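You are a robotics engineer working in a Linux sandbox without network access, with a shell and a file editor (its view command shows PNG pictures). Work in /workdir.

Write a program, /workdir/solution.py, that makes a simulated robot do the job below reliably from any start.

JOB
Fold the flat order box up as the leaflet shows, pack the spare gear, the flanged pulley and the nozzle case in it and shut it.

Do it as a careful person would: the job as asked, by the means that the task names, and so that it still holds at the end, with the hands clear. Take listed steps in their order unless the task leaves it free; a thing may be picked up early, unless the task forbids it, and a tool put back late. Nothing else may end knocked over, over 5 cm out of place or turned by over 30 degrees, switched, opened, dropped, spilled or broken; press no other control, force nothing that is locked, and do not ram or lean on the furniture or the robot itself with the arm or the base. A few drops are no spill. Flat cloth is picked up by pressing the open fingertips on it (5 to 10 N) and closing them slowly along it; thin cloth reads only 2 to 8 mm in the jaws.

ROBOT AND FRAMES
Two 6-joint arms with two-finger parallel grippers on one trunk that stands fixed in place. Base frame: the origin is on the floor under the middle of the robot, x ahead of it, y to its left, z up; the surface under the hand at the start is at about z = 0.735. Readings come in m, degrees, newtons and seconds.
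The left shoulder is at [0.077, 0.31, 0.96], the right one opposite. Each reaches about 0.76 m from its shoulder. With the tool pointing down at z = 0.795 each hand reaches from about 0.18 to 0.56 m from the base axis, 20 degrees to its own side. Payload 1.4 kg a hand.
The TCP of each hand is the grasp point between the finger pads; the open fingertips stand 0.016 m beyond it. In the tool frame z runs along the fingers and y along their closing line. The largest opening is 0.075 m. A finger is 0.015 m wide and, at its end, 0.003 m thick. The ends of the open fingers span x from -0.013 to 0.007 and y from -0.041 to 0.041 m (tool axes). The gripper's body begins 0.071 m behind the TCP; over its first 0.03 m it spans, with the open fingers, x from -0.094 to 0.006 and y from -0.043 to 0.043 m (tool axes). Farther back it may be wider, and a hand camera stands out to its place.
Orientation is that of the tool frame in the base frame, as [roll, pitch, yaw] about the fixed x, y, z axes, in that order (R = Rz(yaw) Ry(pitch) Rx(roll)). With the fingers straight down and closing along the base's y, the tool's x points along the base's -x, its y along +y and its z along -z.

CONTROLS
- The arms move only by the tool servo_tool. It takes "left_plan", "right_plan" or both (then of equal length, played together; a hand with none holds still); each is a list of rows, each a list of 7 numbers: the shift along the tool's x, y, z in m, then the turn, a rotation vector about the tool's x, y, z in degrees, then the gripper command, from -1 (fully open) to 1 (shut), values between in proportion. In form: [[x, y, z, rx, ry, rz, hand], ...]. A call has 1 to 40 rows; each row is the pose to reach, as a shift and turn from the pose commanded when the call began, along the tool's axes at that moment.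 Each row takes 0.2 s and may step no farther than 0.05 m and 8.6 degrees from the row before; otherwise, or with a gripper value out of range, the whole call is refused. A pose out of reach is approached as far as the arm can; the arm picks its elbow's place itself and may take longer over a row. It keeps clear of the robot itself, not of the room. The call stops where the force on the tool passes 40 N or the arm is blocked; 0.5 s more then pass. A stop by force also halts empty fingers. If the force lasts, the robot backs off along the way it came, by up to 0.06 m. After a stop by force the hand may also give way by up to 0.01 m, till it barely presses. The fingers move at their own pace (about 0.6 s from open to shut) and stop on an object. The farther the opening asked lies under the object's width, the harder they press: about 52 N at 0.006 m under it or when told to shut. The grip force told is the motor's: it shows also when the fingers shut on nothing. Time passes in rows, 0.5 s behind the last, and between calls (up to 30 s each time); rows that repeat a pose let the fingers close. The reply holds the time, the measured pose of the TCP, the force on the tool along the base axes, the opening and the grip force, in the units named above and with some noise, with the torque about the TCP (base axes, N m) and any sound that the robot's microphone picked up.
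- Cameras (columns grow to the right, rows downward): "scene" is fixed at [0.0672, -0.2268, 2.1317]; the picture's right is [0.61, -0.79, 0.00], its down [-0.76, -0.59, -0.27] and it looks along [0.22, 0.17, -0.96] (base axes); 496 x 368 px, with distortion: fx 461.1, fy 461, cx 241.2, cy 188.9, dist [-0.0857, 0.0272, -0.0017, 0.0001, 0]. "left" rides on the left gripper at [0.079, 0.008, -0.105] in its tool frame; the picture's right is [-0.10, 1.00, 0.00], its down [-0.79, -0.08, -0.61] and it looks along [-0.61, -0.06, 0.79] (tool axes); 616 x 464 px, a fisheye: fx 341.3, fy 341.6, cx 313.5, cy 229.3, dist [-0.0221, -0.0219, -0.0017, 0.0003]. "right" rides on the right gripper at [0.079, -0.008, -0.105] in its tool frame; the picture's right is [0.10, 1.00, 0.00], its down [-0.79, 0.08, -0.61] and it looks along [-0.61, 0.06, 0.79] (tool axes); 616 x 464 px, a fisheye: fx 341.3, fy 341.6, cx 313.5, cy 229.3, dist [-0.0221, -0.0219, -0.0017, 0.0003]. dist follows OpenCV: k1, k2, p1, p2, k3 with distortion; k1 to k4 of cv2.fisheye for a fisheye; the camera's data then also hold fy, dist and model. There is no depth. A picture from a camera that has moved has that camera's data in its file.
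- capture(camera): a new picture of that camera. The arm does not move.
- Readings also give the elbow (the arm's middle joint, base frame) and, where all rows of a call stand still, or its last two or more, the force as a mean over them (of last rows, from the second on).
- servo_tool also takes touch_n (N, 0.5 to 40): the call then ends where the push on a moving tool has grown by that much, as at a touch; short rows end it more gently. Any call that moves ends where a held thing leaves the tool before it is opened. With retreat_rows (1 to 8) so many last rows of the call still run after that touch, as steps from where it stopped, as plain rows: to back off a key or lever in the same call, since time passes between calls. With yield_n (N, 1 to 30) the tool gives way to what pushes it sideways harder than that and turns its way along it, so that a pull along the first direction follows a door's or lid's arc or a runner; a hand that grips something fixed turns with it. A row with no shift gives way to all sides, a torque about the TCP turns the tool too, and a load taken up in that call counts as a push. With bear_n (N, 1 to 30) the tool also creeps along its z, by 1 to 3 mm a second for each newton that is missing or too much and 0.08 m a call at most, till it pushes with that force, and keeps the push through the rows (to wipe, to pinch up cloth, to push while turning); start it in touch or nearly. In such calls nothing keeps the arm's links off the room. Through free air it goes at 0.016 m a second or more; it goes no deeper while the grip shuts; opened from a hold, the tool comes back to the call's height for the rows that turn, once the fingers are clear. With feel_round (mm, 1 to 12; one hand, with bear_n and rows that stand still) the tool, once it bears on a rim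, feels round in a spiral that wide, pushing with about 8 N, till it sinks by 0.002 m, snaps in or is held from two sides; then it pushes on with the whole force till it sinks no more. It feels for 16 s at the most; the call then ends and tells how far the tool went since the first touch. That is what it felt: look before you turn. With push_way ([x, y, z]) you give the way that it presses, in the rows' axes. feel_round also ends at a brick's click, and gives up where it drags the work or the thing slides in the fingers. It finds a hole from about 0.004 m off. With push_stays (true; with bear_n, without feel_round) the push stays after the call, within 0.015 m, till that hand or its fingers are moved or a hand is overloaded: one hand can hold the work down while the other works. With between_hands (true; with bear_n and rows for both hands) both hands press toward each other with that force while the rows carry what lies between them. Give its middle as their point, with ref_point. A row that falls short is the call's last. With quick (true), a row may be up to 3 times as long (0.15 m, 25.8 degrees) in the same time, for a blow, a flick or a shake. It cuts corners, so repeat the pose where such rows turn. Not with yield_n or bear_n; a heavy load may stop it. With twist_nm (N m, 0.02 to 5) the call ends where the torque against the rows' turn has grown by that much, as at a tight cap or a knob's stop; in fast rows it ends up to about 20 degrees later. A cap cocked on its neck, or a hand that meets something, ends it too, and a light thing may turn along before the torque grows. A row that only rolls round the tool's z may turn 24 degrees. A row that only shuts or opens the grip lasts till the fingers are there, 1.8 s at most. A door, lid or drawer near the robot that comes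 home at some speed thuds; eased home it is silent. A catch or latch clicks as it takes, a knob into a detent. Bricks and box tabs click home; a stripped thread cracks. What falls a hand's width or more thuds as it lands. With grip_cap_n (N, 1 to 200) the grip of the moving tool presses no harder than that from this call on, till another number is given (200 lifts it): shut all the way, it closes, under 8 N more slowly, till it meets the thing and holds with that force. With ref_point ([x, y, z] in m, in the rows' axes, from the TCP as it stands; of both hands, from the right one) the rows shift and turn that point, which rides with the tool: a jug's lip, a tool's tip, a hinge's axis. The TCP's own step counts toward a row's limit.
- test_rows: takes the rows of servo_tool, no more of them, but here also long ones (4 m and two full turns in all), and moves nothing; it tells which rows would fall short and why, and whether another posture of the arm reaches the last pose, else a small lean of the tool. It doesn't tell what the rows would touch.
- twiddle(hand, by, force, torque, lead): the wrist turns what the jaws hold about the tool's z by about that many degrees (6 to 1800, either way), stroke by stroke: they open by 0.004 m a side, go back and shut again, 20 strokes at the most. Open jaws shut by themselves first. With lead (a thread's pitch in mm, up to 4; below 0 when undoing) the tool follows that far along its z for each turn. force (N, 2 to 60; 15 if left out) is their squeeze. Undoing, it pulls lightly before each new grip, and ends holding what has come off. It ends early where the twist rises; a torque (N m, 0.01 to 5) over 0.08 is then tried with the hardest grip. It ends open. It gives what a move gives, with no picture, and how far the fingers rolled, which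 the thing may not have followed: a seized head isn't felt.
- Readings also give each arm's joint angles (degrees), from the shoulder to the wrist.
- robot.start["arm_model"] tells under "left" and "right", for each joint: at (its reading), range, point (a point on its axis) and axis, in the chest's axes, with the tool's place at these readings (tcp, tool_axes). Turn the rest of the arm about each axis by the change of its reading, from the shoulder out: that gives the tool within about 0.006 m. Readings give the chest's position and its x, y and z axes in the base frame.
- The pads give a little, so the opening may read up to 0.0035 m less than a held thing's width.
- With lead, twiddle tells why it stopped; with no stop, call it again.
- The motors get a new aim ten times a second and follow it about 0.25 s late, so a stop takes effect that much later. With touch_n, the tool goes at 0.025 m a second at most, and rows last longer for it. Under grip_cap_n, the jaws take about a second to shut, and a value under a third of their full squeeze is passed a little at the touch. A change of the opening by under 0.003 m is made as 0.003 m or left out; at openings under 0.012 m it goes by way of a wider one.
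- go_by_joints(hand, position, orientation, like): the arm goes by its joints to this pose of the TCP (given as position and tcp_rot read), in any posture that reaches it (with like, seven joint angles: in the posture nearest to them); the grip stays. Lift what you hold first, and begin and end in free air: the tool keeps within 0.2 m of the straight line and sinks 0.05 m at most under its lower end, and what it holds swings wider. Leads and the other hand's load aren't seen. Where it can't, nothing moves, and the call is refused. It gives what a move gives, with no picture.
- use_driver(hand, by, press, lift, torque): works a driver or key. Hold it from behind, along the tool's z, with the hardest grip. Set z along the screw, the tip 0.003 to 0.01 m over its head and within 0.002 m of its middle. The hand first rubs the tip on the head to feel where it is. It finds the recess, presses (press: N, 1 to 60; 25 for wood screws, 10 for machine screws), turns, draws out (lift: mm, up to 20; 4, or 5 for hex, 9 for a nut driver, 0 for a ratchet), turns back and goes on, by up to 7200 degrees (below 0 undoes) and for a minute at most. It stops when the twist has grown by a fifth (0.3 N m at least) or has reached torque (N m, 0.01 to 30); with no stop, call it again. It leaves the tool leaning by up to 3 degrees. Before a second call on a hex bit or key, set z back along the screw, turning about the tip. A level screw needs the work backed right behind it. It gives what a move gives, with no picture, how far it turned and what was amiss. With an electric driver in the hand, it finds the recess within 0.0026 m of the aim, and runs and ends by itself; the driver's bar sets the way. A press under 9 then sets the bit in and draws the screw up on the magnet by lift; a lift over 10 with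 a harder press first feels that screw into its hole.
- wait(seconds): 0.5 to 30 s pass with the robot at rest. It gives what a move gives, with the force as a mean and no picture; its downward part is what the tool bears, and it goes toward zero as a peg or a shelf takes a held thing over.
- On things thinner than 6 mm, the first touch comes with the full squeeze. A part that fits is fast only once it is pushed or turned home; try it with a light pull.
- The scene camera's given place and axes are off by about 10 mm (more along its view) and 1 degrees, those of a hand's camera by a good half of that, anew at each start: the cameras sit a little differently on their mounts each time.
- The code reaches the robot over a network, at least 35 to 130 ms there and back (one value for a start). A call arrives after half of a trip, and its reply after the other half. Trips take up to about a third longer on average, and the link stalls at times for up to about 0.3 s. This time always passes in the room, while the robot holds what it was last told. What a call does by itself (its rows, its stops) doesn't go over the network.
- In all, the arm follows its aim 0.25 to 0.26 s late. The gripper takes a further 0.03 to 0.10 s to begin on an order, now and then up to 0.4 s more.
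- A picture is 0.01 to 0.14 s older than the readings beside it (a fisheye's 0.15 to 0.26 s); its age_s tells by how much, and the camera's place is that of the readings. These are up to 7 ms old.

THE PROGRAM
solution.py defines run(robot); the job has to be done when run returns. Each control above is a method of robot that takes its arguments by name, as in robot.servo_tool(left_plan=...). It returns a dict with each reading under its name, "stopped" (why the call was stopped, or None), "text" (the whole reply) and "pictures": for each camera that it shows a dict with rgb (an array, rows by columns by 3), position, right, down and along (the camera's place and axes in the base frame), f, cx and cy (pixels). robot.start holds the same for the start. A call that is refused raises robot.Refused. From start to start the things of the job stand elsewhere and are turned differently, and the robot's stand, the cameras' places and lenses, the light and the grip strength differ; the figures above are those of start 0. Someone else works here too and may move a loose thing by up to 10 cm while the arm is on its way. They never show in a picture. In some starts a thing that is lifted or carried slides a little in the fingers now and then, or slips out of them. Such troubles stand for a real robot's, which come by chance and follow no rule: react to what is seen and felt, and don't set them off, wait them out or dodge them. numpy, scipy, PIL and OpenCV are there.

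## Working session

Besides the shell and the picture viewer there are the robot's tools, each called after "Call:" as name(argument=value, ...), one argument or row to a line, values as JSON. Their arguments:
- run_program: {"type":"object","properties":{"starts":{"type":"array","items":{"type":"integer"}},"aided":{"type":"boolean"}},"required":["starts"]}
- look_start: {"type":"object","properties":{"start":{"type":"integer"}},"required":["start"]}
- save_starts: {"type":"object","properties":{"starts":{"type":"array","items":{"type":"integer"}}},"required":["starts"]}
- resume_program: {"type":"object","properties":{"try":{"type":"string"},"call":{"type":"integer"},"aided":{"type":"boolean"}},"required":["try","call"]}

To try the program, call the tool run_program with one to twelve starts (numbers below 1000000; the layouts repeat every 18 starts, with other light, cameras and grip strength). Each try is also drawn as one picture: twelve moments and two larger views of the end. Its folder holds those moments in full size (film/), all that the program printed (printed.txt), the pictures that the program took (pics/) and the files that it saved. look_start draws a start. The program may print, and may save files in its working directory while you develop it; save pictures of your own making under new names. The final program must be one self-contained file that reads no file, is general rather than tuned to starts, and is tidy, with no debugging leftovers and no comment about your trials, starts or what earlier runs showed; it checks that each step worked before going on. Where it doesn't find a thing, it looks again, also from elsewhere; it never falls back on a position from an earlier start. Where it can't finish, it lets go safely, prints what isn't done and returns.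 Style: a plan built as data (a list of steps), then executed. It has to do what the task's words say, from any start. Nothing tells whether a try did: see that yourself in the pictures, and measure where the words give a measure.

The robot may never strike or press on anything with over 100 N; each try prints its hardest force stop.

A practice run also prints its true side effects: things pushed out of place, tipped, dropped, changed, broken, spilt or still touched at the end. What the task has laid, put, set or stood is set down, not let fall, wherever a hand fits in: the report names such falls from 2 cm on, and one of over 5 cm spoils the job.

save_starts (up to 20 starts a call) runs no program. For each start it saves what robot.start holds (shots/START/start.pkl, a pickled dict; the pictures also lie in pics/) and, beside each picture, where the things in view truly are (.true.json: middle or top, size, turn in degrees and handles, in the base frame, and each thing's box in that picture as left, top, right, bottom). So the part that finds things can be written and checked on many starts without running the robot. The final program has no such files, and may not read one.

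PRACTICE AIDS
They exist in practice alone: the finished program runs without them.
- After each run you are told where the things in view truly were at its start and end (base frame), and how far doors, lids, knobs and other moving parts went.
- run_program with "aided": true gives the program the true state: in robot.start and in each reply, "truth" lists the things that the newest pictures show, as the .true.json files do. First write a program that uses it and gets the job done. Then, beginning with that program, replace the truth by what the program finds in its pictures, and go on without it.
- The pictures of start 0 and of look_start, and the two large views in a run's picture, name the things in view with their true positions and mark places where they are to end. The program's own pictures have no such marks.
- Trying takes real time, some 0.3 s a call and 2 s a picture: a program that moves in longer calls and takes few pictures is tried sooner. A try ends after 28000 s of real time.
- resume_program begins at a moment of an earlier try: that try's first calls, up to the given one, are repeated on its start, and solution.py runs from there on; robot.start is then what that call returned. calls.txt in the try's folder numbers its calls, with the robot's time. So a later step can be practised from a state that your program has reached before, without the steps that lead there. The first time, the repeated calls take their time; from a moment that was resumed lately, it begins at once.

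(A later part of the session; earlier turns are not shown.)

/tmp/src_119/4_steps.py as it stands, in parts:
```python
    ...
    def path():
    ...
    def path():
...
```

View /tmp/packed.png

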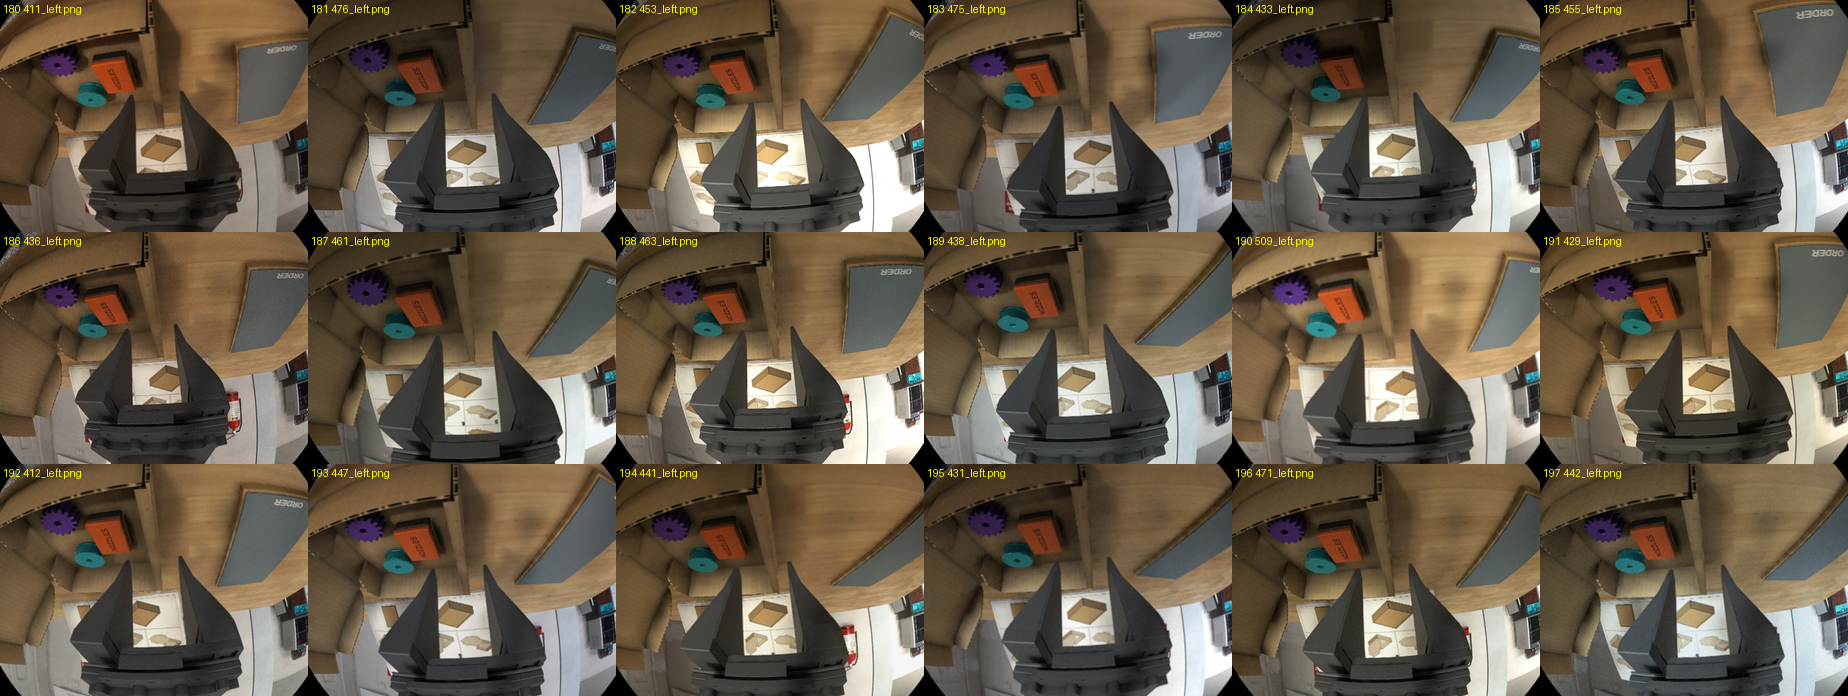

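View /tmp/last.png

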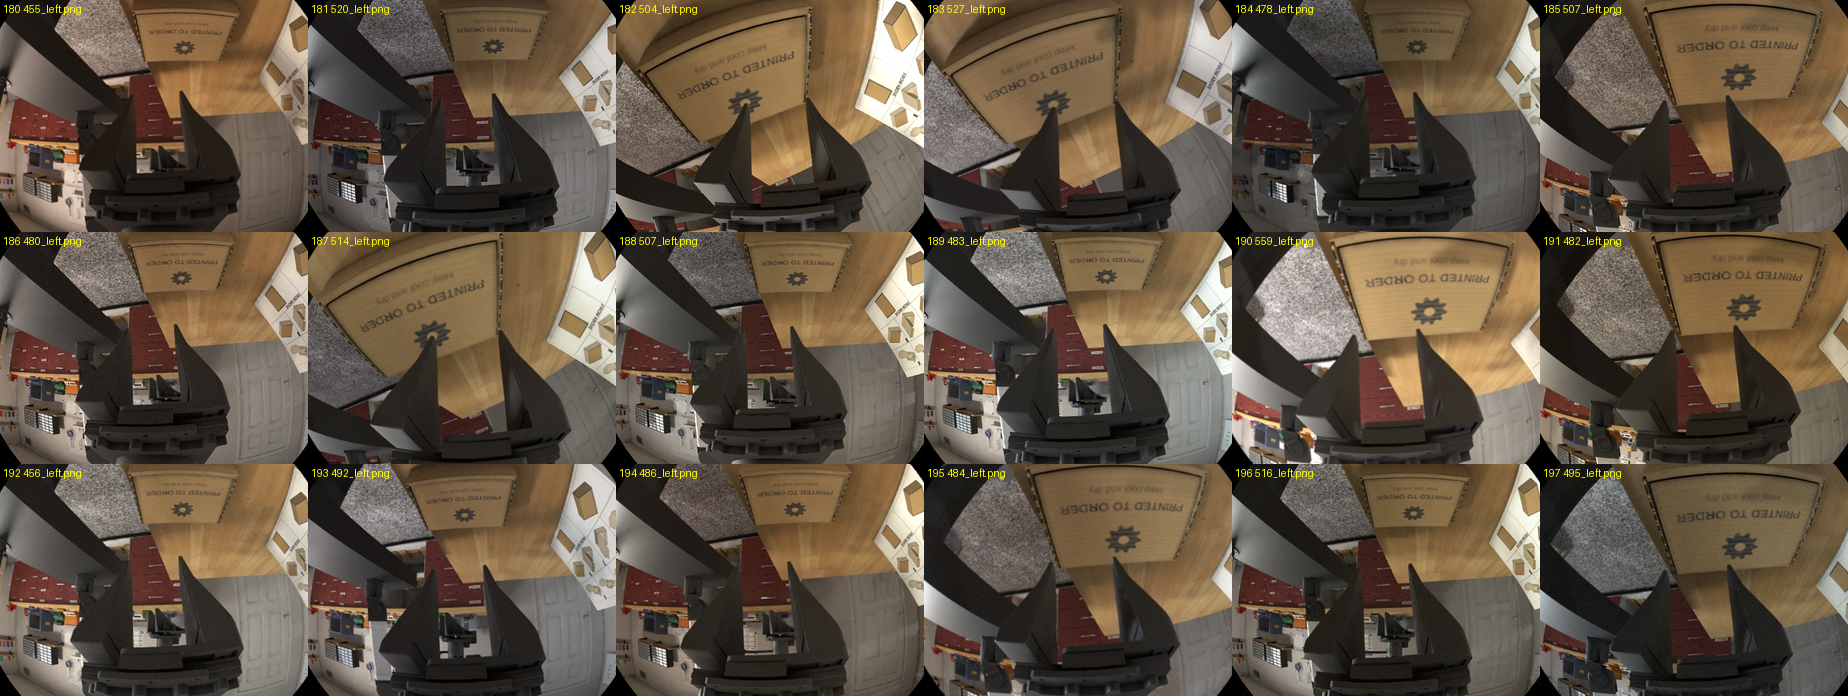

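```bash
cd /workdir && md5sum solution.py runs/120_start180/solution.py runs/121_start196/solution.py && cut -d' ' -f4- runs/121_start196/calls.txt | sort | uniq -c && head -3 runs/121_start196/calls.txt && sed -n 1,40p solution.py && grep -n "open(\|truth\|pickle\|json" solution.py; sed -n '/^PLAN/,$p' solution.py | head -120
```

```text
39da7cebb3f2387c4ba1205124922568  solution.py
39da7cebb3f2387c4ba1205124922568  runs/120_start180/solution.py
39da7cebb3f2387c4ba1205124922568  runs/121_start196/solution.py
     99 capture
      4 go_by_joints
    362 servo_tool
1 2.8 s servo_tool
2 4.8 s servo_tool
3 4.9 s capture
"""Fold up a flat mailer box, pack three parts in it and shut it.

The hand cameras keep a model of the box (its place and the angle of every crease) and of the arms' errors up to
date. PLAN lists the steps, each with the place where the box has to lie and the check that tells it is done.
"""
import re
from contextlib import contextmanager, suppress
from copy import copy
from dataclasses import dataclass, replace
from itertools import dropwhile, product

import cv2
import numpy as np
from scipy.ndimage import gaussian_filter1d, maximum_filter, maximum_filter1d, minimum_filter1d
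from scipy.spatial import ConvexHull
from scipy.spatial.transform import Rotation

TABLE = 0.735
HANDS = ('left', 'right')
X, Y, Z = np.eye(3)
MM = 1e-3


# ---------------------------------------------------------------- geometry

def unit(v):
    return v / np.linalg.norm(v, axis=-1, keepdims=True)


def turn(axis, degrees):
    """Rotation matrix about a unit axis."""
    x, y, z = axis
    k = np.array([[0, -z, y], [z, 0, -x], [-y, x, 0]])
    a = np.radians(degrees)
    return np.eye(3) + np.sin(a) * k + (1 - np.cos(a)) * k @ k


def from_vector(w):
    size = np.linalg.norm(w)
    return turn(w / size, size) if size > 1e-12 else np.eye(3)
PLAN = [
    Step('find the box', None, find_box, (), lambda job: len(job.gauged), 2, 0, 2),
    Step('start the right side', NEAR, prise, ('right side',), Bend('right side'), 29, 25, 9),
    Step('start the left side', ASKEW, prise, ('left side',), Bend('left side'), 29, 20, 9),
    Step('fold the left side up', SQUARE, fold_side, ('left side',), Bend('left side'), 84, 78),
    Step('fold the right side up', SQUARE, fold_side, ('right side',), Bend('right side'), 84, 78),
    Step('fold the right front ear in', SQUARE, fold_ear, ('right front ear', 0, -1, 158, HOLD_LEFT),
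         Bend('right front ear'), 77, 65),
    Step('fold the right back ear in', SQUARE, fold_ear, ('right back ear', 0, 1, 160, HOLD_LEFT),
         Bend('right back ear'), 81, 70),
    Step('fold the left back ear in', SQUARE, fold_ear, ('left back ear', -5, 1, 156, HOLD_LEFT),
         Bend('left back ear'), 81, 70),
    Step('fold the left front ear in', SQUARE, fold_ear, ('left front ear', -7, -1, 152, HOLD_RIGHT),
         Bend('left front ear'), 75, 65),
    Step('start the inner wall', SQUARE, prise, ('top',), Bend('top', 'inner'), 9, 6, 9),
    Step('curl the inner wall up', SQUARE, curl_front, (), Bend('top', 'inner'), 48, 38),
    Step('lift the front wall', SQUARE, lift_front, (), Bend('front'), 27, 18),
    Step('roll the front wall over the ears', SQUARE, roll_front, (), Bend('front'), 83, 80, 4),
    Step('press the tabs home', SQUARE, seat_tabs, (), lambda job: job.locked),
    Step('raise the back wall and the lid', SQUARE, raise_lid, (), Bend('back', 'lid'), 42, 35),
    Step('stand the back wall up', FACING, set_back, (), Bend('back', 'lid'), 72, 60, 2),
    Step('fold the right wing in', WINGS, fold_wing, ('right wing',), Bend('right wing'), 62, 55),
    Step('set the right wing', WINGS, nip_wing, ('right wing',), Bend('right wing'), 88, 80),
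    Step('fold the left wing in', WINGS, fold_wing, ('left wing',), Bend('left wing'), 62, 55),
    Step('set the left wing', WINGS, nip_wing, ('left wing',), Bend('left wing'), 88, 80),
    Step('fold the flap', FACING, fold_flap, (), Bend('flap'), 44, 30),
    Step('pack the spare gear', FACING, pack, ('spare gear', (42, 27)), packed('spare gear'), 2, 1, 5),
    Step('pack the flanged pulley', FACING, pack, ('flanged pulley', (-42, 27)), packed('flanged pulley'), 2, 1, 5),
    Step('pack the nozzle case', FACING, pack, ('nozzle case', (0, -24)), packed('nozzle case'), 2, 1, 5),
    Step('stand the back wall up again', FACING, set_back, (), Bend('back'), 41, 30, 2),
    Step('shut the lid', FACING, shut_lid, (), Bend('back', 'lid'), 166, 166, 4),
    Step('press the lid home', None, press_lid, (), Bend('back', 'lid'), 180, 173),
]


def perform(job, step, *before):
    """Try a step until it has worked.

    After a mishap, first find out afresh how things lie. If the step before has come undone, do that again.
    """
    job.earlier, tries, mishaps, setbacks = job.belief.mean.copy(), 0, 0, 0
    while step.measure(job) < step.wanted and tries < step.tries and mishaps < MOST_MISHAPS:
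        try:
            if before and before[0].measure(job) < before[0].least and setbacks < 2:
                setbacks += 1
                perform(job, *before)
            else:
                job.bring(step.place, strict=mishaps > 1 and not tries)
                step.action(job, *step.args)
                tries += 1
        except Trouble:
            mishaps += 1
            if not job.recover(getattr(step.measure, 'creases', ())):
                return False
    return step.measure(job) >= step.least


def work(job, plan):
    """Do the steps in their order, and take the hands clear; returns the steps that are not done."""
    undone = [plan[k] for k in dropwhile(lambda k: perform(job, *plan[k::-1]), range(len(plan)))]
    if undone:
        job.let_go()
    for hand in job.left, job.right:
        with suppress(Trouble):
            job.park(hand)
    return undone


def run(robot):
    undone = work(Job(robot), PLAN)
    print('Not done: %s.' % '; '.join(step.name for step in undone) if undone else 'The box is packed and shut.')
```

```bash
cd /workdir && python3 - <<'E'
import glob,os
from PIL import Image,ImageDraw
ps=sorted(glob.glob('runs/121_start196/pics/*.png'))
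print(' '.join(os.path.basename(p)[:-4].replace('_left','L').replace('_right','R').replace('_scene','S') for p in ps))
ps=sorted(glob.glob('runs/121_start195/pics/*.png'))
print(' '.join(os.path.basename(p)[:-4].replace('_left','L').replace('_right','R').replace('_scene','S') for p in ps))
E
```

```text
000L 000R 000S 003R 006R 009R 011R 014R 018L 020L 023L 025L 028L 032R 036R 039R 049R 052R 065R 069R 078R 081R 093R 095R 107R 109R 125R 129R 144R 148R 158R 161R 169L 173R 175R 193R 195R 204R 206R 215R 218L 222R 227R 230R 235R 237R 243R 245R 251R 254L 257R 263R 267R 278R 280R 290R 292R 295L 303L 306L 311L 313L 331L 335R 341R 345L 357R 362R 368R 372R 378R 380R 384R 387R 392R 394R 398R 403R 409R 413L 415L 418L 424L 431L 433L 435L 438L 443L 450L 453L 455L 458L 463L 469L 471L 474R 481R 484L 487R 492L 502L 516L
000L 000R 000S 004R 007R 010R 012R 015R 019L 021L 024L 026L 029L 034R 047R 050R 063R 066R 075R 078R 090R 092R 104R 106R 118R 121R 129L 131L 134R 137R 155R 158R 166R 169R 178R 181L 184R 190R 193R 198R 201R 206R 209R 214R 218L 221R 227R 231R 240R 242R 252R 254R 257L 266L 268L 273L 275L 292L 296R 303R 306L 319R 323R 330R 334R 339R 342R 346R 348R 353R 356R 360R 364R 371R 375L 377L 380L 384L 392L 394L 396L 399L 404L 409L 411L 413L 416L 422L 429L 431L 434R 440R 444L 447R 452L 462L 476L 478L 484L
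```

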